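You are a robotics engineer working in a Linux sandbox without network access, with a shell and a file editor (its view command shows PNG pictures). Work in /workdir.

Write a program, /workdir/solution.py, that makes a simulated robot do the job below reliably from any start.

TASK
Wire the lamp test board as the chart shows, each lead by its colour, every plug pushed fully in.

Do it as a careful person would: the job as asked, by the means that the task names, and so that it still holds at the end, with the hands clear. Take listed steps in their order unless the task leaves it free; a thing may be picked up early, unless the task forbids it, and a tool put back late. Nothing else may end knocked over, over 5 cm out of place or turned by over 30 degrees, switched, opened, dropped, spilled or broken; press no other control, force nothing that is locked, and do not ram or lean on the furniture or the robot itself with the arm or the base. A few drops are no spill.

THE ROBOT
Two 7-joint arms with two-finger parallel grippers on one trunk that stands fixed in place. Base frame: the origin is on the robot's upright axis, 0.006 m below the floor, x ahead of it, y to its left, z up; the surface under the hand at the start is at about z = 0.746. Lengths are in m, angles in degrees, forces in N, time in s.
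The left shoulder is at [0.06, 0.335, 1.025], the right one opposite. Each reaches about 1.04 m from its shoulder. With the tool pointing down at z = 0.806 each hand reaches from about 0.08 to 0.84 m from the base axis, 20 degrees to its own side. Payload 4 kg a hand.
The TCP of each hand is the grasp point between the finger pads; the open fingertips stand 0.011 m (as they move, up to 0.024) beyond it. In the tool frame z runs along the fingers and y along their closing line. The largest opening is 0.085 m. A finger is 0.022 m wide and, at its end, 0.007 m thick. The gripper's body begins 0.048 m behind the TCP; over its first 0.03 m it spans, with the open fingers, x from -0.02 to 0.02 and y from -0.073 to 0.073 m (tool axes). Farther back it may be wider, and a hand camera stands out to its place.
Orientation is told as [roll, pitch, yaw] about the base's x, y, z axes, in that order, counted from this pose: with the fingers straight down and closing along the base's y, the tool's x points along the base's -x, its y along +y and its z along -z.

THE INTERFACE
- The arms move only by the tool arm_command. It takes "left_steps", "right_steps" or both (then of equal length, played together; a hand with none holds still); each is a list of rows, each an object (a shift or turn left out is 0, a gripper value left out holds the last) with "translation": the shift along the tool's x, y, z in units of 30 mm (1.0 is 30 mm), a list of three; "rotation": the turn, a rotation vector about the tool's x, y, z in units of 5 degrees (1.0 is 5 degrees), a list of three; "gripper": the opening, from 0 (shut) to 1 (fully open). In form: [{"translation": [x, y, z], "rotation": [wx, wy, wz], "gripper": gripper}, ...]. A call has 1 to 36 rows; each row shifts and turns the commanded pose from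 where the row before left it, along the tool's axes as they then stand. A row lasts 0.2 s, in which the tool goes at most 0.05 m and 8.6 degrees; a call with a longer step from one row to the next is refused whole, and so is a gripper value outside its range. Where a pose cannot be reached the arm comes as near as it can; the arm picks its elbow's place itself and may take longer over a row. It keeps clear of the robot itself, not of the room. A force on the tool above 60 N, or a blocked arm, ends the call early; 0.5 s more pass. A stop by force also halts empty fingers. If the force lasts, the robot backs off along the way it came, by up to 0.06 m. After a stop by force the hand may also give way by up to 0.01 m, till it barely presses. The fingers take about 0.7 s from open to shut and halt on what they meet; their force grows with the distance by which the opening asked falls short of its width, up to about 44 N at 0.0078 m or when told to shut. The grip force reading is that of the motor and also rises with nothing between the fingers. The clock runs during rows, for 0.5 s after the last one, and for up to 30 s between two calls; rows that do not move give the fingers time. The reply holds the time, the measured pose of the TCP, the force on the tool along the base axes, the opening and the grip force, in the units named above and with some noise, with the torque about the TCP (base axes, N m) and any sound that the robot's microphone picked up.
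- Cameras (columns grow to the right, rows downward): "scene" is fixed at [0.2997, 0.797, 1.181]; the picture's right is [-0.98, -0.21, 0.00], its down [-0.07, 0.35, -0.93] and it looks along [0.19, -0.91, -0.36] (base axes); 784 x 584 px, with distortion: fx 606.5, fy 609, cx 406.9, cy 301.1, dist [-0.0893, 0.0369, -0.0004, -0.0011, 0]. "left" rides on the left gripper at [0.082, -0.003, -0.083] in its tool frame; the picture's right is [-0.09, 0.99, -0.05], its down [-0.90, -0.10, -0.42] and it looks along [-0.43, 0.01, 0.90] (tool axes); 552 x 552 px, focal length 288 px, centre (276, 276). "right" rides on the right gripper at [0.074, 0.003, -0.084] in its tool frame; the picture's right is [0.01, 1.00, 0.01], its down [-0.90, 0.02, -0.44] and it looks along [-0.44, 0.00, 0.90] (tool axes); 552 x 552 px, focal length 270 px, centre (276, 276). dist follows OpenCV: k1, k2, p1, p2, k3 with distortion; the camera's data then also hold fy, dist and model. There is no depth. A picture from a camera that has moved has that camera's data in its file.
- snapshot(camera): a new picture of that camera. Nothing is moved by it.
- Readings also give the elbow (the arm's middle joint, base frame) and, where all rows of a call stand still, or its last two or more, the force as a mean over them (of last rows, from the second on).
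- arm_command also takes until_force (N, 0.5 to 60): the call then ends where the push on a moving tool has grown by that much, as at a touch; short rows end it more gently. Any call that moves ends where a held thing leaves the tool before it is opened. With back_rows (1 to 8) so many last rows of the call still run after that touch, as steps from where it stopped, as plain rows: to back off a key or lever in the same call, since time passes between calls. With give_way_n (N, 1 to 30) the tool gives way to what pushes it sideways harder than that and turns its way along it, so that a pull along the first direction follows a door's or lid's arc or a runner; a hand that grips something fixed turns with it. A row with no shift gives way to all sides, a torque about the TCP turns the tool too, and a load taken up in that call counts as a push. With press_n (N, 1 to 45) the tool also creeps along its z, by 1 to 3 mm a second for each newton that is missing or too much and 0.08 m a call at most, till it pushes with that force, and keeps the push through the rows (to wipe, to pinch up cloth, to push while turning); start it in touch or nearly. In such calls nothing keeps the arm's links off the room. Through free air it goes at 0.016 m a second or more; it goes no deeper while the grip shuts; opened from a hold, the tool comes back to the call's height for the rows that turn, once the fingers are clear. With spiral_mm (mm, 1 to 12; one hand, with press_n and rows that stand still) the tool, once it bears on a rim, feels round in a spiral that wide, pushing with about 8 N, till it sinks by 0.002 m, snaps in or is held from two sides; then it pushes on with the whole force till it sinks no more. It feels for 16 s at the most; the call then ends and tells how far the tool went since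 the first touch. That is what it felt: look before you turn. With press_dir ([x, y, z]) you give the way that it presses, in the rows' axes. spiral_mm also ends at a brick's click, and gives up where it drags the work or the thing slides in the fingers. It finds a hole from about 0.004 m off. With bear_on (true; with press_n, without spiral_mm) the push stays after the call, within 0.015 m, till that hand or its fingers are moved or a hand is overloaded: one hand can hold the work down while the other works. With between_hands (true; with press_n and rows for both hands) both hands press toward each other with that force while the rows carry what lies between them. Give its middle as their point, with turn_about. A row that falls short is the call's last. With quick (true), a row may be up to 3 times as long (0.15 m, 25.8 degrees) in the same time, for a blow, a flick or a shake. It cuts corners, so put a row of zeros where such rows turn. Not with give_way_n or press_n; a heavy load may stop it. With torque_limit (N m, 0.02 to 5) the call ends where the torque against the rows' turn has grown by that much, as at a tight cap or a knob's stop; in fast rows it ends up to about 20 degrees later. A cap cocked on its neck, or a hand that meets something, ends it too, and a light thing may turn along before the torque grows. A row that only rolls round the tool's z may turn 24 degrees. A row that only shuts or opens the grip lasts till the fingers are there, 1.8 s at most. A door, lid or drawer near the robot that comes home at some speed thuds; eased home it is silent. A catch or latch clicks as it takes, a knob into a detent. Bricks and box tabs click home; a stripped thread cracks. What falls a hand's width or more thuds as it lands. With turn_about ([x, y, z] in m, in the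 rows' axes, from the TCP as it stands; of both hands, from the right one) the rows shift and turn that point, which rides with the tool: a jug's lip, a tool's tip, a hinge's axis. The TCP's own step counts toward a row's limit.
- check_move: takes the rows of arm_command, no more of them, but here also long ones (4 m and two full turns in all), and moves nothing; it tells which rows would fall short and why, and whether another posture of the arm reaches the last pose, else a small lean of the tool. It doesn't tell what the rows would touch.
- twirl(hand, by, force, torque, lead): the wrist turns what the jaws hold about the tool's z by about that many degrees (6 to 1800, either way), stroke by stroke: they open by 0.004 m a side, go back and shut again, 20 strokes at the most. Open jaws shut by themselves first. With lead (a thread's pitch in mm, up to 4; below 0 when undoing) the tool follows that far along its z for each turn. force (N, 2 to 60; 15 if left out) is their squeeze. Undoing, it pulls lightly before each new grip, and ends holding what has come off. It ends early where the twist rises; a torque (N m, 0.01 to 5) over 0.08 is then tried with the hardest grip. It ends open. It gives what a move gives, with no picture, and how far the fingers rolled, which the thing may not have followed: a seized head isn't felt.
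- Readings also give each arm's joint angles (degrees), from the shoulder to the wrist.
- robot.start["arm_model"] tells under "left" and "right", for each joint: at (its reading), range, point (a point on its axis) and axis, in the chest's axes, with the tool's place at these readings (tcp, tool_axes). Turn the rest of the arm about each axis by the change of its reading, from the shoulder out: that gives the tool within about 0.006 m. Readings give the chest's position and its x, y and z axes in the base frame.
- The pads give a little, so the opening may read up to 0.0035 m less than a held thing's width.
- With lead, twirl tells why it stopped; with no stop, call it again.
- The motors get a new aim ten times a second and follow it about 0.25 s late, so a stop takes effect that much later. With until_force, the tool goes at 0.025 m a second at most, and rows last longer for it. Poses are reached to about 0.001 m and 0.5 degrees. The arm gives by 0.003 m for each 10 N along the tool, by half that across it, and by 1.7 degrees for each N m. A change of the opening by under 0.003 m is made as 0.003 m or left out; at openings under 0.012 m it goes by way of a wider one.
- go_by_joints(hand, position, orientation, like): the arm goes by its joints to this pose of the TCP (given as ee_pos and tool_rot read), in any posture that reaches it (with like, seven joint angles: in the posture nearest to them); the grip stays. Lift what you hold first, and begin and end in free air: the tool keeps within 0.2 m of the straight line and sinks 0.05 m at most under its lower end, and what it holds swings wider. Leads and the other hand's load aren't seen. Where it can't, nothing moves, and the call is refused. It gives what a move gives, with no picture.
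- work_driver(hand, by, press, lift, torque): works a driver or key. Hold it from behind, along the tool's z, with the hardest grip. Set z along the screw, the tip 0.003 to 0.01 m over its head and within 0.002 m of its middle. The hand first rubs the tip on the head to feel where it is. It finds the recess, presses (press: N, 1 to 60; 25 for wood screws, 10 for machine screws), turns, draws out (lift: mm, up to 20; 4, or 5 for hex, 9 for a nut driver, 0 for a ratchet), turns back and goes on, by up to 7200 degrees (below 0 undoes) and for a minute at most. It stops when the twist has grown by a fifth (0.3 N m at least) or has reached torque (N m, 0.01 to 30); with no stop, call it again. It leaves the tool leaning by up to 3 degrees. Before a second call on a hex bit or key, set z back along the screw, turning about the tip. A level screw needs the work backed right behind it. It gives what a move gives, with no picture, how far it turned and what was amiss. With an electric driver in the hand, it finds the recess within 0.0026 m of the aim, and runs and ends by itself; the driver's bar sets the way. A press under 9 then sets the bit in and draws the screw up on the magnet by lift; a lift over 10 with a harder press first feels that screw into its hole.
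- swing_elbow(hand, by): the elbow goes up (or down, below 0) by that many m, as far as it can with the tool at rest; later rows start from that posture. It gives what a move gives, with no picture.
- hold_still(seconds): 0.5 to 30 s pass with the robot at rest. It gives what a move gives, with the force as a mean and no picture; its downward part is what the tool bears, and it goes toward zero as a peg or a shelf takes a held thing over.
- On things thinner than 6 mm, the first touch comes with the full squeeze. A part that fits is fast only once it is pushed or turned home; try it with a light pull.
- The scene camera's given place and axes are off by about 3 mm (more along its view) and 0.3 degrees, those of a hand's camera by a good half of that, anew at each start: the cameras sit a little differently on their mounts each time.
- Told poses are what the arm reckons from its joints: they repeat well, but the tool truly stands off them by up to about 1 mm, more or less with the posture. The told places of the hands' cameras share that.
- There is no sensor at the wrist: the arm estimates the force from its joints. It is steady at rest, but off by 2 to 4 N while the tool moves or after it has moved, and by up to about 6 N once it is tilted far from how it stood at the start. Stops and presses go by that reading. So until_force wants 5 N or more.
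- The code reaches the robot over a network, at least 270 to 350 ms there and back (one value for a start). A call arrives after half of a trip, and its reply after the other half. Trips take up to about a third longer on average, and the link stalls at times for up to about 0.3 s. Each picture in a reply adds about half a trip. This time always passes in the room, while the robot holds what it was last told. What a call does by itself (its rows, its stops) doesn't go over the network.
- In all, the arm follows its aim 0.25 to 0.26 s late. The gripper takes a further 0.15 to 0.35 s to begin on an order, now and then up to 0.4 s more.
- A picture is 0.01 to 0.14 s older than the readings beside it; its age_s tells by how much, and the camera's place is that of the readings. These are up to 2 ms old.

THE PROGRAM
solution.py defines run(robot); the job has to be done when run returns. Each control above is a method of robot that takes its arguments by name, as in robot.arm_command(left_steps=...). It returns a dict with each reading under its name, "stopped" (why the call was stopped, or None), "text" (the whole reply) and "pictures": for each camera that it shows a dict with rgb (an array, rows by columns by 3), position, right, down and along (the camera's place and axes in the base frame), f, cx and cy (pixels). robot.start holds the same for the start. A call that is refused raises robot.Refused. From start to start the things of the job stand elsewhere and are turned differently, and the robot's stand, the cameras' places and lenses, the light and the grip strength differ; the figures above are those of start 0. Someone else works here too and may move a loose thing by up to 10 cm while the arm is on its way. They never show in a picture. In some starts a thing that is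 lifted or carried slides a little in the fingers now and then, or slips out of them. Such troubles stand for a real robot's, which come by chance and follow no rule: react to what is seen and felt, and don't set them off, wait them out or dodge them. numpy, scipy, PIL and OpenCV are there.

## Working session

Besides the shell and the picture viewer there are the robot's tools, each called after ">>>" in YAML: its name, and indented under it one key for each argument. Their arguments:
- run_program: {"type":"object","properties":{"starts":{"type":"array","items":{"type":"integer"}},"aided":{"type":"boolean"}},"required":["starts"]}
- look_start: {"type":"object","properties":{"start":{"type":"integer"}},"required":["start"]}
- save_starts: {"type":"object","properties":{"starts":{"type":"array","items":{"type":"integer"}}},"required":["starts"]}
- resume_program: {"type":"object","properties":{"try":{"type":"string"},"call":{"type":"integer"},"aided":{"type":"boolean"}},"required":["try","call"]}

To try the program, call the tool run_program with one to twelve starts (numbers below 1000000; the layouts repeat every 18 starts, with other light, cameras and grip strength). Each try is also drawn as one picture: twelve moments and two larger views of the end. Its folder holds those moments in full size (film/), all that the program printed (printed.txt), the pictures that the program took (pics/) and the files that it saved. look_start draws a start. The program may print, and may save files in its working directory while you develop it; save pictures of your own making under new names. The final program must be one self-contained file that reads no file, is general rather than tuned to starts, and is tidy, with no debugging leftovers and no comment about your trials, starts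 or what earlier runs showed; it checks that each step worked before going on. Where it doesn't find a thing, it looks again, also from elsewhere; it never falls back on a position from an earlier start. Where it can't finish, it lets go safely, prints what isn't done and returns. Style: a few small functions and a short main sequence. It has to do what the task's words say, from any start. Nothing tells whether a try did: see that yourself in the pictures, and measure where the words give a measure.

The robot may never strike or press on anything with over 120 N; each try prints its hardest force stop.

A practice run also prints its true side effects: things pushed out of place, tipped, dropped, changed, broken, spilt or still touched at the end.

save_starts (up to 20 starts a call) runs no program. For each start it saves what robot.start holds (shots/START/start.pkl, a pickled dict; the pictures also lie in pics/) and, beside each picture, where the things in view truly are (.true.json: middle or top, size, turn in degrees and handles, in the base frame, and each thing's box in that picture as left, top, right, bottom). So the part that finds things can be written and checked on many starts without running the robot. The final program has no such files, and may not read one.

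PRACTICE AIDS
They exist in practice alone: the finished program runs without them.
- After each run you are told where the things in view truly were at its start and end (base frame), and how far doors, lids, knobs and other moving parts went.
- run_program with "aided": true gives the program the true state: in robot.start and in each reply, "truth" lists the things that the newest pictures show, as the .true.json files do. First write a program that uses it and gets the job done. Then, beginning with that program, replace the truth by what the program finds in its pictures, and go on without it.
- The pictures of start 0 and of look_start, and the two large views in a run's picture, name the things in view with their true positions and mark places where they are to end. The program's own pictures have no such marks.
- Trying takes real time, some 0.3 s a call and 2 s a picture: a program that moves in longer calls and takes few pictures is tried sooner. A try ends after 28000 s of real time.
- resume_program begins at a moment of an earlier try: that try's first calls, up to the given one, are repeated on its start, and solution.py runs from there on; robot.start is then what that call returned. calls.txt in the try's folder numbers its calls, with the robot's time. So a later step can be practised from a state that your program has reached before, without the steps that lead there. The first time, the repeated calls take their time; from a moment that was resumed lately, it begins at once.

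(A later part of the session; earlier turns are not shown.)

```bash
cd /workdir && cat build.sh && wc -l src/*.py && cat src/a_head.py
```

```text
cd /workdir && cat src/[a-z]_*.py src/dev.py > solution.py && python3 -c "import ast;ast.parse(open('solution.py').read())" && wc -l solution.py
  316 src/a_head.py
  125 src/b_board.py
   52 src/c_chart.py
  220 src/d_plugs.py
   34 src/dev.py
  169 src/e_grasp.py
  119 src/f_insert.py
  257 src/g_main.py
   18 src/probe1.py
 1310 total
"""Wires the lamp test board as its chart shows.

The hand cameras find the row of sockets, read the chart and map the leads. Each plug is then
located in three pictures, taken where the fingers have room, measured in the hand and pushed
home. A plug that can't be taken cleanly is first moved to a free spot.

Unless said otherwise, places are in the board's frame: the origin lies on the mat under the
middle of the socket row, x points into the board, y to the left and z up. Lengths are in m and
angles in degrees. A pose is a 4 x 4 matrix; a hand's pose is that of its fingertips.
"""
from collections import Counter, namedtuple
from contextlib import contextmanager
from functools import cached_property, lru_cache
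from itertools import permutations, product

import cv2
import numpy as np
from scipy import ndimage
from scipy.optimize import least_squares
from scipy.spatial import cKDTree
from scipy.spatial.transform import Rotation

HUES = {"red": (335, 14), "orange": (14, 42), "yellow": (42, 85), "green": (100, 170),
        "blue": (195, 240), "purple": (248, 305)}
COLOURS = [*HUES, "white"]

# Nominal shapes of the board and the plugs; the measured socket spacing scales them.
SOCKETS = 14
SPACING = 0.0413
SOCKET_HEIGHT = 0.037
FACE_HEIGHT = 0.076
HALF_BOARD = 0.305
HALF_LENGTH = 0.0135
HALF_WIDTH = 0.006
PIN = 0.014
BOOT = 0.010
ROUNDING = 0.0015
CORD_RADIUS = 0.0023

# The robot.
FULL_OPENING = 0.085
FINGERTIP = 0.0238
HALF_FINGER = 0.011
FINGER_END = 0.007
# Way back from the fingertips, and the shut gripper's half sizes there.
GRIPPER_HULL = [(0, 0.011, 0.007), (0.035, 0.011, 0.018), (0.05, 0.018, 0.028), (0.07, 0.02, 0.046),
                (0.095, 0.02, 0.06), (0.115, 0.038, 0.05), (0.16, 0.045, 0.045)]
WRIST = 0.333
SHOULDER = [0.06, 0.335, 1.025]
OPEN_ROWS = 320
ELBOW_OUT = [-41, 34, -92, 107, 54, 68, 114]

HANGING = 0.36  # A lead that is held this high hangs clear of the others.
FIRMEST = 46  # N
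MOST_GIVE = 0.036  # An arm that is kept much farther from its aim counts as blocked.

# The cells in which the leads on the mat are mapped.
MAT = np.mgrid[-0.3:0.14:0.002, -0.62:0.62:0.002, 0.006:0.007].transpose(1, 2, 3, 0)

Lead = namedtuple("Lead", "cells plugs")
Sight = namedtuple("Sight", "colour pictures plugs points own")
Grasp = namedtuple("Grasp", "cost pose opening target")


class Trouble(Exception):
    """A step did not work."""


# ---------------------------------------------------------------- geometry

def frame(place=(0, 0, 0), turn=np.eye(3)):
    pose = np.eye(4)
    pose[:3, :3], pose[:3, 3] = turn, place
    return pose


def heading(yaw, rise=0.0, roll=0.0):
    """Axes whose x points toward yaw and rises by rise; takes arrays too."""
    angles = np.stack(np.broadcast_arrays(roll, np.negative(rise), yaw), -1)
    return Rotation.from_euler("xyz", angles, degrees=True).as_matrix()


def hand_pose(place, lean, yaw=0.0, roll=0.0):
    """Fingers down, with their tips swung toward yaw by lean."""
    return frame(place, heading(yaw, lean, roll) * [-1, 1, -1])


def shifted(pose, shift):
    return frame(shift) @ pose


def risen(pose, height):
    """The pose, drawn away from the board and up to at least that height."""
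    climb = max(height - pose[2, 3], 0)
    return shifted(pose, [-np.clip(pose[0, 3] + 0.07, 0, climb / 2), 0, climb])


def backed(pose, way):
    """A hand's pose, drawn back along its fingers."""
    return pose @ frame([0, 0, -way])


def yaw_of(direction):
    return np.degrees(np.arctan2(direction[1], direction[0]))


def out_of(pose, points):
    return np.asarray(points) @ pose[:3, :3].T + pose[:3, 3]


def into(pose, points):
    return (np.asarray(points) - pose[:3, 3]) @ pose[:3, :3]


def unit(vectors):
    return vectors / (np.linalg.norm(vectors, axis=-1, keepdims=True) + 1e-12)


def grid(*axes):
    return np.stack(np.meshgrid(*axes, indexing="ij"), -1)


def ramp(value, zero, one):
    return np.clip((value - zero) / (one - zero), 0, 1)


def wrapped(angle):
    return (angle + 180) % 360 - 180


def disc(size):
    return cv2.getStructuringElement(cv2.MORPH_ELLIPSE, (size, size))


class Picture:
    """A hand camera's picture, and the camera's pose in the frame that it is used in."""

    def __init__(self, data):
        self.rgb = data["rgb"].astype(np.float32)
        self.focal = data["f"]
        self.centre = np.array([data["cx"], data["cy"]]) - 0.5
        axes = np.column_stack([data["right"], data["down"], data["along"]])
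        self.told = self.pose = frame(data["position"], Rotation.from_matrix(axes).as_matrix())

    def project(self, points):
        local = into(self.pose, points)
        return local[..., :2] / np.maximum(local[..., 2:], 1e-3) * self.focal + self.centre

    def meet(self, pixels, axis, level):
        """Where the pixels' rays meet the plane on which that coordinate has that level."""
        flat = (pixels - self.centre) / self.focal
        rays = flat @ self.pose[:3, :2].T + self.pose[:3, 2]
        eye = self.pose[:3, 3]
        return eye + rays * ((level - eye[axis]) / (rays[..., axis, None] + 1e-12))

    def sample(self, layer, points, order=1, outside=0):
        pixels = self.project(points)
        return ndimage.map_coordinates(layer, [pixels[..., 1], pixels[..., 0]], order=order, cval=outside)

    @cached_property
    def shades(self):
        """Each pixel's index among the hues, its saturation and its brightness against the prevailing grey."""
        pixels = self.rgb[:OPEN_ROWS:4, ::4].reshape(-1, 3)
        tint = np.ptp(pixels, axis=1) / (pixels.max(1) + 1)
        grey = np.median(pixels[tint <= max(0.2, np.percentile(tint, 25))], axis=0) + 1
        smooth = cv2.GaussianBlur(self.rgb, (0, 0), 0.6)
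        hue, saturation, value = cv2.split(cv2.cvtColor(smooth / grey, cv2.COLOR_RGB2HSV))
        index = np.select([(hue - low) % 360 < (high - low) % 360 for low, high in HUES.values()],
                          range(len(HUES)), -1)
        return index, np.minimum(saturation, cv2.cvtColor(smooth, cv2.COLOR_RGB2HSV)[..., 1]), value

    @cached_property
    def layers(self):
        """For each lead colour, how surely each pixel shows a narrow thing of that colour, from 0 to 1."""
        index, saturation, value = self.shades
        wide = np.ones((65, 65), np.uint8)

        def narrow(layer):
            return cv2.morphologyEx(layer, cv2.MORPH_TOPHAT, wide)

        tinted = ramp(saturation, 0.09, 0.17)
        bright = ramp(narrow(value), 0.5, 1.7)
        glare = self.rgb.max(2) > 235
        pale, count = ndimage.label(glare & (tinted < 0.5))
        layers, free = {}, 1.0
        for i, name in enumerate(HUES):
            layer = np.maximum(ramp(narrow(saturation * value * (index == i)), 0.2, 1.1), bright * (index == i))
            layer = layer * tinted * free
            # Glare that the colour encloses belongs to it; a white cord that crosses it leads on outside.
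            closed = cv2.morphologyEx(layer, cv2.MORPH_CLOSE, disc(13))
            enclosed = np.r_[1, ndimage.mean(closed, pale, np.arange(count) + 1)][pale] > 0.4
            washed_out = glare * enclosed * ramp(closed - layer, 0.5, 0.8)
            layers[name], free = np.maximum(layer, washed_out * free), free * (1 - washed_out)
        return {**layers, "white": bright * (1 - tinted) * free}

    @cached_property
    def labels(self):
        """For each pixel the index of its lead colour, or -1."""
        layers = np.stack([self.layers[name] for name in COLOURS])
        return np.where(layers.max(0) > 0.45, layers.argmax(0), -1)


# ---------------------------------------------------------------- the hands

class Hand:
    """An arm with its gripper and camera. Until the board is found, it works in the base frame."""

    def __init__(self, robot, name, other=None):
        self.robot, self.name, self.other = robot, name, other or Hand(robot, "right", self)
        self.side = 1 if name == "left" else -1
        self.readings = robot.start
        self.board = np.eye(4)
        self.mount_error = np.eye(4)
        self.aim = self.tcp()
        self.snapped = False

    def read(self, what):
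        return np.array(self.readings[f"{self.name}_{what}"])

    def tcp(self):
        roll, pitch, yaw = self.read("tool_rot")
        return hand_pose(self.read("ee_pos"), -pitch, yaw, roll)

    def pose(self, aimed=False):
        return np.linalg.inv(self.board) @ (self.aim if aimed else self.tcp()) @ frame([0, 0, FINGERTIP])

    def rows(self, poses, step, swing=7):
        """Rows that lead through the poses, and the TCP's pose after them."""
        rows, now = [], self.aim
        for pose in poses:
            goal = self.board @ pose @ frame([0, 0, -FINGERTIP])
            shift = goal[:3, 3] - now[:3, 3]
            turn = Rotation.from_matrix(now[:3, :3].T @ goal[:3, :3]).as_rotvec(degrees=True)
            count = int(max(np.linalg.norm(shift) / step, np.linalg.norm(turn) / swing)) + 1
            for i in range(count):
                axes = now[:3, :3] @ Rotation.from_rotvec(turn * i / count, degrees=True).as_matrix()
                rows.append({"translation": (shift @ axes / count / 0.03).tolist(),
                             "rotation": (turn / count / 5).tolist()})
            now = goal
        return rows, now

    def command(self, rows, **options):
        self.readings = self.other.readings = self.robot.arm_command(**{f"{self.name}_steps": rows}, **options)
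        if self.readings["stopped"]:
            self.aim, self.other.aim = self.tcp(), self.other.tcp()
        if any(line.startswith("heard") and "snap" in line for line in self.readings["text"].splitlines()):
            self.snapped = self.other.snapped = True

    def move(self, *poses, step=0.04, opening=None, **options):
        """Goes through the poses; tells whether it came to the last one."""
        rows, goal = self.rows(poses, step)
        if opening is not None:
            rows[0]["gripper"] = opening / FULL_OPENING
        for first in range(0, len(rows), 36):
            self.command(rows[first:first + 36], **options)
            if self.readings["stopped"]:
                break
        miss = np.linalg.inv(goal) @ self.tcp()
        turn = Rotation.from_matrix(miss[:3, :3]).as_rotvec()
        arrived = (not self.readings["stopped"] and np.linalg.norm(miss[:3, 3]) < 0.004
                   and np.linalg.norm(turn) < 0.06)
        # The joints stick a little, so the reading corrects the reckoned aim only in part.
        share = 0.3 if arrived else 1.0
        self.aim = goal @ frame(miss[:3, 3] * share, Rotation.from_rotvec(turn * share).as_matrix())
        return arrived

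    def go(self, *poses, **options):
        if not self.move(*poses, **options) and (self.readings["stopped"] or not self.move(poses[-1], step=0.015)):
            raise Trouble(f"the {self.name} hand did not arrive")

    def push_to(self, pose):
        """Aims at the pose, whatever holds the hand back."""
        rows, self.aim = self.rows([pose], 0.005)
        self.command(rows)

    def grip(self, opening):
        self.command([{"gripper": opening / FULL_OPENING}])
        return float(self.read("gripper_width"))

    def force(self):
        return self.read("ft_force") @ self.board[:3, :3]

    def reaches(self, *poses):
        rows, _ = self.rows(poses, 1.0, 360)
        return "fall short" not in self.robot.check_move(**{f"{self.name}_steps": rows})["text"]

    def strain(self, pose):
        """How far a pose lies outside the arm's easy reach; 0 inside it, about 1 at the limit."""
        told = self.board @ pose
        arm = out_of(told, [0, 0, -WRIST]) - np.multiply(SHOULDER, [1, self.side, 1])
        twist = wrapped(yaw_of(told[:3, 1]) - 90 - yaw_of(arm)) * self.side
        return max(0, (abs(np.linalg.norm(arm) - 0.485) - 0.18) / 0.04, (-twist - 55) / 20)

    def travel(self, pose, **options):
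        """Goes to the pose on a way above the leads and, where need be, above the board."""
        ends = self.pose(), pose
        height = 0.19 if max(end[0, 3] for end in ends) > -0.012 else 0.1
        return self.move(*(risen(end, height) for end in ends if end[2, 3] < height - 0.005), pose, **options)

    def park(self):
        """Goes aside into the elbow-out posture, in which the wrist can turn far."""
        place = [0.46, 0.5 * self.side, 1.05]
        if np.linalg.norm(self.read("ee_pos") - place) < 0.02:
            return
        if self.pose()[2, 3] < 0.17:
            self.move(risen(self.pose(), 0.22))
        self.readings = self.robot.go_by_joints(hand=self.name, position=place, like=ELBOW_OUT,
                                                orientation=[0, -15, 20 * self.side])
        self.aim = self.tcp()

    def look(self):
        picture = Picture(self.robot.snapshot(camera=self.name)["pictures"][self.name])
        picture.pose = np.linalg.inv(self.board) @ picture.told @ self.mount_error
        return picture
```

```bash
cd /workdir && cat src/f_insert.py src/g_main.py src/dev.py
```

```text
# ---------------------------------------------------------------- plugging in

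def before_socket(socket, hold, gap, scale):
    """The hand's pose that holds the plug in line with the socket, its pin's tip this gap short of the face."""
    return frame(socket - [gap + scale * (HALF_LENGTH + PIN), 0, 0]) @ np.linalg.inv(hold)


def haul(hand, *poses):
    """Carries the plug through the poses, and stops if its lead catches."""
    hand.move(*poses, step=0.02, until_force=12)
    if hand.read("gripper_width") < 0.008:
        raise Trouble("the plug slipped out of the fingers")
    if hand.readings["stopped"]:
        raise Trouble("the lead is caught")


def lay_mate(hand, axes, landing):
    """Lifts the whole lead clear of the others and lowers it at that y, so that its hanging plug lies down."""
    haul(hand, risen(hand.pose(), HANGING))
    hand.move(*(frame([x, landing, HANGING - drop], axes) for x, drop in [(-0.04, 0), (-0.05, 0.05), (-0.11, 0.16)]),
              step=0.011)


def bear_down(holder, idle, pull, count=3):
    """That many rows, which bring the holding hand nearer to its firmest press and to that pull."""
    felt, here = holder.force() - idle, holder.pose()[:3, 3]
    change = 0.00045 * (felt - [np.clip(pull, 0, 0.62 * abs(felt[2])), 0, 36])
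    aimed = holder.pose(aimed=True)
    give = aimed[:3, 3] - here + unit(change) * min(np.linalg.norm(change), 0.012)
    give[2] = max(give[2], -np.sqrt(max(MOST_GIVE ** 2 - give[:2] @ give[:2], 0)))
    rows, holder.aim = holder.rows([frame(here + give, aimed[:3, :3])], 0.007)
    return rows + [{}] * (count - len(rows))


@contextmanager
def board_held(holder, socket):
    """Presses the shut fingers on the front edge of the board's top.

    Yields their force reading in free air and the place where they came to rest.
    """
    for aside, yaw, roll in [(0.058, 25, 45), (0.06, 25, 57), (0.06, 8, 50), (0.08, 40, 57), (0.1, 30, 66)]:
        touch = hand_pose([socket[0] + 0.005, socket[1] + aside * holder.side, FACE_HEIGHT + 0.011], 0,
                          yaw * holder.side, -roll * holder.side)
        above = shifted(backed(touch, 0.08), [0, 0, 0.055])
        if holder.reaches(above, touch):
            break
        log("  holder variant fails", aside, yaw, roll)
    else:
        raise Trouble("the other hand can't reach the board")
    holder.go(above, opening=0)
    try:
        holder.go(touch, step=0.015)
        idle = holder.force()
        for _ in range(3):
            holder.command(bear_down(holder, idle, 7))
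        if (holder.force() - idle)[2] < 6:
            raise Trouble("the other hand did not meet the board")
        yield idle, holder.pose()[:3, 3]
    finally:
        holder.move(holder.pose(), backed(holder.pose(), 0.02), above, step=0.02)


def way_to_go(hand, home):
    return home[0, 3] - hand.pose()[0, 3]


def find_hole(hand, home):
    """Feels round for the socket with the pin; home is the hand's pose with the plug fully in."""
    hand.command([{}] * 3, press_n=11, press_dir=hand.pose()[0, :3].tolist(), spiral_mm=8)
    sank = "sank" in hand.readings["text"]
    log("  felt", round(way_to_go(hand, home) * 1e3, 1), ((hand.pose() - home)[1:3, 3] * 1e3).round(1), hand.snapped, (hand.readings["stopped"] or "")[28:70])
    if not hand.readings["stopped"]:
        # The spiral has left the arm's aim unknown; a stop by touch sets it to where the hand is.
        hand.move(shifted(hand.pose(aimed=True), [0.015, 0, 0]), step=0.002, until_force=5)
    if way_to_go(hand, home) > PIN - 0.003 and not sank:
        raise Trouble("the pin did not find its socket")


def rocking(hand, socket, shift):
    """Rows that shift the hand's aim and rock the plug once round its pin, so that the pin doesn't bind."""
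    aimed = shifted(hand.pose(aimed=True), shift)
    pin = np.linalg.inv(hand.pose()) @ frame(socket)
    turns = [frame(turn=heading(2 * np.sin(phase), 3 * np.cos(phase))) for phase in np.arange(8) * np.pi / 4]
    rows, hand.aim = hand.rows([aimed @ pin @ turn @ np.linalg.inv(pin) for turn in turns] + [aimed, aimed], 1.0)
    return rows


def press_home(hand, socket, home, idle, rest):
    """Pushes harder step by step till the plug snaps in; gives up if the plug, the board or the holding hand slides."""
    holder, slack, searched = hand.other, np.clip(hand.force(), -3, 3), False
    if way_to_go(hand, home) > PIN:
        hand.push_to(shifted(home, [0.004 - PIN, 0, 0]))
    for _ in range(30):
        force, yielded = hand.force() - slack, holder.pose()[:3, 3] - rest
        ahead = way_to_go(hand, home) + yielded[0]
        log("   press", force.round(), "holder", (holder.force() - idle).round(), "to go", round(ahead * 1e3, 1), "holder moved", (yielded * 1e3).round(1))
        if hand.snapped or -force[0] > FIRMEST or min(ahead, yielded[0], yielded[2]) < -0.004 or yielded[0] > 0.012:
            break
        if (holder.force() - idle)[2] < 14:
            holder.command(bear_down(holder, idle, 5))
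        elif ahead > PIN - 0.003 and -force[0] > 7 and not searched:
            find_hole(hand, home)
            searched = True
        else:
            rows = rocking(hand, socket, [0.0028, *np.clip(0.0002 * force[1:], -0.001, 0.001)])
            pull = 2 - force[0] + np.clip(1000 * yielded[0], 0, 6)
            hand.command(rows, **{f"{holder.name}_steps": bear_down(holder, idle, pull, len(rows))})
    log("  HOME" if hand.snapped else "  NOT HOME", force.round(), round(ahead * 1e3, 1))


def plug_in(hand, socket, home):
    """Pushes the held plug in while the other hand holds the board; tells whether it snapped in."""
    hand.snapped = False
    with board_held(hand.other, socket) as (idle, rest):
        press_home(hand, socket, home, idle, rest)
        hand.push_to(hand.pose())
    return hand.snapped


# ---------------------------------------------------------------- the job

class Bench:
    """The hands, the chart, the sockets that have their plugs and those of them whose plugs still stand out."""

    def __init__(self, robot):
        left = Hand(robot, "left")
        self.hands = [left, left.other]
        self.scale, self.chart, self.done, self.proud = 1.0, (), set(), set()
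        self.setbacks = Counter()

    @property
    def sockets(self):
        return socket_places(self.scale)

    def open_sockets(self, *colours):
        return [i for i, name in enumerate(self.chart) if name in colours and i not in self.done]

    def hand_for(self, spot, sockets=()):
        """The hand that is better placed for a spot (x, y, yaw), and to carry from there to these sockets.

        The other hand makes room. Beside the sockets it must find the board under it.
        """
        pose = hand_pose([*spot[:2], 0.02], 15, spot[2])
        poses = [pose] + [way for socket in sockets for way in (risen(pose, HANGING), hand_pose(socket, 15))]

        def effort(hand):
            unheld = any(socket[1] * hand.side < 0.1 - HALF_BOARD for socket in sockets)
            return unheld, sum(hand.strain(pose) ** 2 - hand.side * (hand.board @ pose)[1, 3] for pose in poses)

        hand = min(self.hands, key=effort)
        hand.other.park()
        return hand

    def look_down(self, x, y, z):
        hand = self.hand_for((x, y, 0))
        hand.travel(hand_pose([x, y, z], 0), opening=FULL_OPENING)
        return hand.look()

    def follow_board(self, pictures, reach):
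        """Moves the board's frame to where the pictures show the empty sockets and the seated plugs."""
        sockets, raised = self.sockets, [0, 0, 1]  # Plugs are raised, so that they never pair with empty sockets.
        points = [picture.meet(socket_spots(picture), 2, sockets[0, 2]) for picture in pictures]
        fronts = [plug_front(picture, self.chart[i], sockets[i], self.scale, 0.8)
                  for picture, i in product(pictures, self.done - self.proud)]
        points += [front + raised for front in fronts if front is not None]
        sockets[list(self.done)] += raised
        shift = board_shift(sockets, np.vstack(points), reach)
        for hand in self.hands:
            hand.board = hand.board @ shift
        for picture in pictures:
            picture.pose = np.linalg.inv(shift) @ picture.pose


def get_bearings(bench):
    """Finds the board with both hands, till they agree on it, and reads the chart."""
    for hand in bench.hands:
        hand.park()
    for board, scale in board_guesses(bench.hands):
        scales = []
        for hand in bench.hands:
            hand.board = board
        for hand in bench.hands:
            hand.other.park()
            scales.append(calibrate(hand, scale))
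        if all(scales) and np.abs(hand.board - hand.other.board).max() < 0.02:
            bench.scale = np.mean(scales)
            _STATE["scale"] = bench.scale
            bench.chart = read_chart(bench.hand_for((-0.05, 0, 0)))
            return
    raise Trouble("the row of sockets was not found")


def survey(bench, colours):
    """Finds the board anew and maps these leads from above, and from other places if one is missing."""
    leads = {}
    for x, stops in [(-0.11, (0.39, 0.13, -0.13, -0.39)), (-0.03, (-0.48, -0.24, 0, 0.24, 0.48))]:
        pictures = [bench.look_down(x, y, 0.24) for y in stops]
        bench.follow_board(pictures, 0.15)
        note("survey", pictures[0].index, len(pictures))
        found, covered = map_leads(pictures, colours, bench.scale)
        leads.update(found)
        if len(leads) == len(colours):
            break
    if not leads:
        raise Trouble("no loose lead is seen")
    return leads, covered


def next_colour(bench, leads):
    """The lead that drags the fewest others along and whose loop will cover the fewest loose plugs."""
    def cost(colour):
        left, right = bench.sockets[bench.open_sockets(colour), 1]
        others = [lead for name, lead in leads.items() if name != colour]
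        covered = sum(ramp(abs(y - (left + right) / 2) - (left - right) / 2, 0.03, 0.01) * ramp(x, -0.22, -0.05)
                      for lead in others for x, y, *_ in lead.plugs)
        return covered + 2 * sum(lies_on(lead, leads[colour]) for lead in others) + bench.setbacks[colour] // 2 * 3

    return min(leads, key=cost)


def free_landing(clutter, y, side):
    """Where to lower a lead beside its socket at y, so that its loose plug swings out to a free spot on that side."""
    taken = MAT[clutter & (np.abs(MAT[..., 0] + 0.11) < 0.04), 1]
    return min(y + side * np.array([0.03, 0.01, 0.05, 0.07]),
               key=lambda landing: ramp(np.abs(taken - landing - 0.05 * side), 0.04, 0.015).sum() // 40)


def fetch_plug(bench, colour, near):
    """Takes a loose plug of the colour near these places, first making room for it if need be.

    Tells the hand, the plug's pose in it and the side to which the lead bends.
    """
    targets = bench.sockets[bench.open_sockets(colour)]
    # After a mishap with this lead, it is moved sooner.
    for limit in ([3.5, 1, -1][bench.setbacks[colour] % 3], 3, 3.5, 5):
        middle = np.mean(near, axis=0) if np.ptp(near, axis=0)[:2].max() < 0.14 else near[0]
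        hand = bench.hand_for((*middle[:2], np.clip(middle[3], -80, 80)), targets)
        sight = scan(hand, colour, middle, bench.sockets[list(bench.done)], bench.scale)
        near = sight.plugs[:len(targets)]
        note("scan", sight.pictures[0].index, colour, middle, near)
        grasps = [grasp for plug in near for grasp in plug_grasps(hand, sight, plug, bench.scale)]
        pinches = [grasp for plug in near for grasp in cord_grasps(hand, sight, plug)]
        grasp = easiest(hand, grasps, limit)
        pinch = None if grasp else easiest(hand, pinches, 20)
        if pinch:
            mates = [plug for plug in near if plug is not pinch.target]
            mates += [bench.sockets[i] for i in bench.done if bench.chart[i] == colour]
            move_aside(hand, sight, pinch, mates[0] if mates else None)
            continue
        grasp = grasp or easiest(hand, grasps, 12)
        if not grasp:
            break
        bend = sum(into(plug_pose(grasp.target), plug[:3])[1] for plug in near)
        return hand, take_plug(hand, sight, grasp, bench.scale), 1 if bend > 0 else -1
    raise Trouble(f"no {colour} plug could be taken")


def seat_plug(bench, colour, near, clutter=None):
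    """Puts a loose plug into its socket. Given the clutter on the mat, its mate is laid down clear of that."""
    hand, hold, side = fetch_plug(bench, colour, near)
    index = bench.open_sockets(colour)[-(side > 0)]
    socket = bench.sockets[index]
    log("TAKEN", colour, hand.name, "socket", index, "side", side)
    lookout = shifted(before_socket(socket, hold, 0.02, bench.scale), [0, -0.02 * side, 0.06])
    haul(hand, backed(hand.pose(), 0.03), risen(hand.pose(), 0.075))
    if clutter is None:
        haul(hand, lookout)
    else:
        lay_mate(hand, lookout[:3, :3], free_landing(clutter, socket[1], side))
        hand.go(lookout, step=0.012)
    picture = hand.look()
    hold = np.linalg.inv(hand.pose()) @ held_plug(picture, colour, hand.pose() @ hold, bench.scale)
    if hits_board(before_socket(socket, hold, 0.004 - PIN, bench.scale), 2 * HALF_WIDTH):
        raise Trouble(f"the {colour} plug has slid too far in the fingers")
    bench.follow_board([picture], 0.018)
    haul(hand, *(before_socket(socket, hold, gap, bench.scale) for gap in (0.015, 0.005)))
    if not plug_in(hand, socket, before_socket(socket, hold, -PIN * bench.scale, bench.scale)):
        bench.proud.add(index)
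    bench.done.add(index)
    note("seated", picture.index, colour, index)
    let_go(hand)


def find_mate(bench, colour):
    """The loose plug of a lead whose other plug is in."""
    y = next(bench.sockets[i, 1] for i in bench.done if bench.chart[i] == colour)
    for x, aside in [(-0.06, 0), (-0.09, 0.1), (-0.09, -0.1)]:
        pictures = [bench.look_down(x, y + aside, 0.2)]
        bench.follow_board(pictures, 0.03)
        lead = map_leads(pictures, [colour], bench.scale)[0].get(colour)
        plugs = [plug for plug in lead.plugs if np.hypot(plug[0], plug[1] - y) > 0.025] if lead else []
        if plugs:
            return plugs[:1]
    return [np.array([-0.08, y, 0, 0, 0, 0])]


def plug_gaps(bench, indices):
    """Looks down on the row: how far each of these plugs stands out. Those that are missing are struck off."""
    ys = bench.sockets[indices, 1]
    stops = np.linspace(ys.max() + 0.02, ys.min() - 0.02, 2 + len(indices) // 2)
    pictures = [bench.look_down(0.05, y, 0.19) for y in stops]
    if len(indices) == SOCKETS:
        bench.follow_board(pictures, 0.03)
    gaps = {}
    for index in indices:
        fronts = [plug_front(picture, bench.chart[index], bench.sockets[index], bench.scale) for picture in pictures]
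        if any(front is not None for front in fronts):
            gaps[index] = -np.median([front[0] for front in fronts if front is not None])
    log("  GAPS", {i: round(float(gap) * 1e3, 1) for i, gap in gaps.items()})
    bench.done -= set(indices) - set(gaps)
    bench.proud &= bench.done
    return gaps


def press_again(bench, index):
    """Presses a seated plug home from behind, with the fingers shut on its boot, where they can't slide off."""
    socket, colour = bench.sockets[index], bench.chart[index]
    bench.follow_board([bench.look_down(-0.06, socket[1], 0.2)], 0.03)
    gap = plug_gaps(bench, [index]).get(index)
    if gap is None:
        raise Trouble(f"the {colour} plug did not stay in")
    hand = bench.hand_for((-0.02, socket[1], 0), [socket])
    home = hand_pose(socket - [2 * HALF_LENGTH * bench.scale + HALF_FINGER, 0, 0.005], 16)
    grasp = Grasp(0, shifted(home, [-np.clip(gap, 0, 0.01) - 0.003, 0, 0]), 0.022, None)
    hand.travel(backed(grasp.pose, 0.055), opening=grasp.opening)
    try:
        if shut_on(hand, grasp) < 0.001:
            bench.done.remove(index)
            bench.proud.remove(index)
            raise Trouble(f"the {colour} plug is not in its socket")
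        if not plug_in(hand, socket, home):
            raise Trouble(f"the {colour} plug did not snap in")
        bench.proud.remove(index)
    finally:
        let_go(hand)


def all_home(bench):
    bench.proud = {index for index, gap in plug_gaps(bench, list(range(SOCKETS))).items() if gap > 0.0025}
    return len(bench.done) == SOCKETS and not bench.proud


def wire_board(bench, mishaps):
    """Wires lead after lead, a begun one first, and goes on after a mishap till all plugs are seen to be home."""
    for _ in range(60):
        begun, loose = ([name for name in COLOURS if len(bench.open_sockets(name)) == left] for left in (1, 2))
        proud = [index for index in bench.proud if bench.setbacks[index] < 2 + 2 * (len(bench.done) == SOCKETS)]
        item = min(proud or begun, key=lambda item: bench.setbacks[item], default=None)
        try:
            if proud:
                press_again(bench, item)
            elif loose and (not begun or bench.setbacks[item] > 3):
                leads, covered = survey(bench, loose)
                item = next_colour(bench, leads)
                log("LEAD", item)
                seat_plug(bench, item, leads[item].plugs, covered & ~leads[item].cells)
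            elif begun:
                seat_plug(bench, item, find_mate(bench, item))
            elif all_home(bench) or all(bench.setbacks[index] > 3 for index in bench.proud or [None]):
                return
        except mishaps as trouble:
            log("TROUBLE", trouble); print(trouble)
            bench.setbacks[item] += 1
            for hand in bench.hands:
                set_down(hand)
            if sum(bench.setbacks.values()) > 12:
                return


def run(robot):
    bench = Bench(robot)
    get_bearings(bench)
    wire_board(bench, (Trouble, robot.Refused))
    for hand in bench.hands:
        hand.park()
    print("done", len(bench.done), "proud", bench.proud)
import pickle as _pk, time as _tm
np.set_printoptions(suppress=True, linewidth=200, precision=4)
_LOG = open("log.txt", "w"); _PICS = []; _STATE = {}
def log(*a):
    print(f"[p{len(_PICS)}]", *a, file=_LOG, flush=True)
_look = Hand.look
def _dev_look(self):
    p = _look(self)
    _PICS.append(dict(hand=self.name, pose=p.pose, told=p.told, tip=self.pose(), board=self.board, mount=self.mount_error, width=float(self.read("gripper_width"))))
    p.index = len(_PICS) - 1
    _pk.dump((_PICS, _STATE), open("meta.pkl", "wb"))
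    return p
Hand.look = _dev_look
_cmd = Hand.command
def _dev_cmd(self, rows, **o):
    _cmd(self, rows, **o)
    r = self.readings
    extra = [x for x in r["text"].split("\n") if not x.startswith(("left", "right", "chest", "time"))]
    log("   cmd", r["time_s"], self.name[0], len(rows), {k: v for k, v in o.items() if not isinstance(v, list)} or "", (self.pose()[:3, 3] * 1000).round(1), self.read("tool_rot"), "F", (self.read("ft_force") @ self.board[:3, :3]).round(0), "w", self.read("gripper_width"), "q", self.read("joint angles").round().astype(int), [e[:110] for e in extra] or "")
Hand.command = _dev_cmd
def note(*a):
    _STATE.setdefault("notes", []).append(a)
    _pk.dump((_PICS, _STATE), open("meta.pkl", "wb"))
_park = Hand.park
def _dev_park(self):
    t = self.readings["time_s"]; _park(self)
    if self.readings["time_s"] != t: log("   park", self.readings["time_s"], self.name[0], self.read("joint angles").round().astype(int), self.read("elbow"), self.readings["stopped"] or "")
Hand.park = _dev_park
_follow = Bench.follow_board
def _dev_follow(self, pictures, reach):
    r = _follow(self, pictures, reach)
    for p in pictures: _PICS[p.index]["pose"] = p.pose
    return r
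Bench.follow_board = _dev_follow
```

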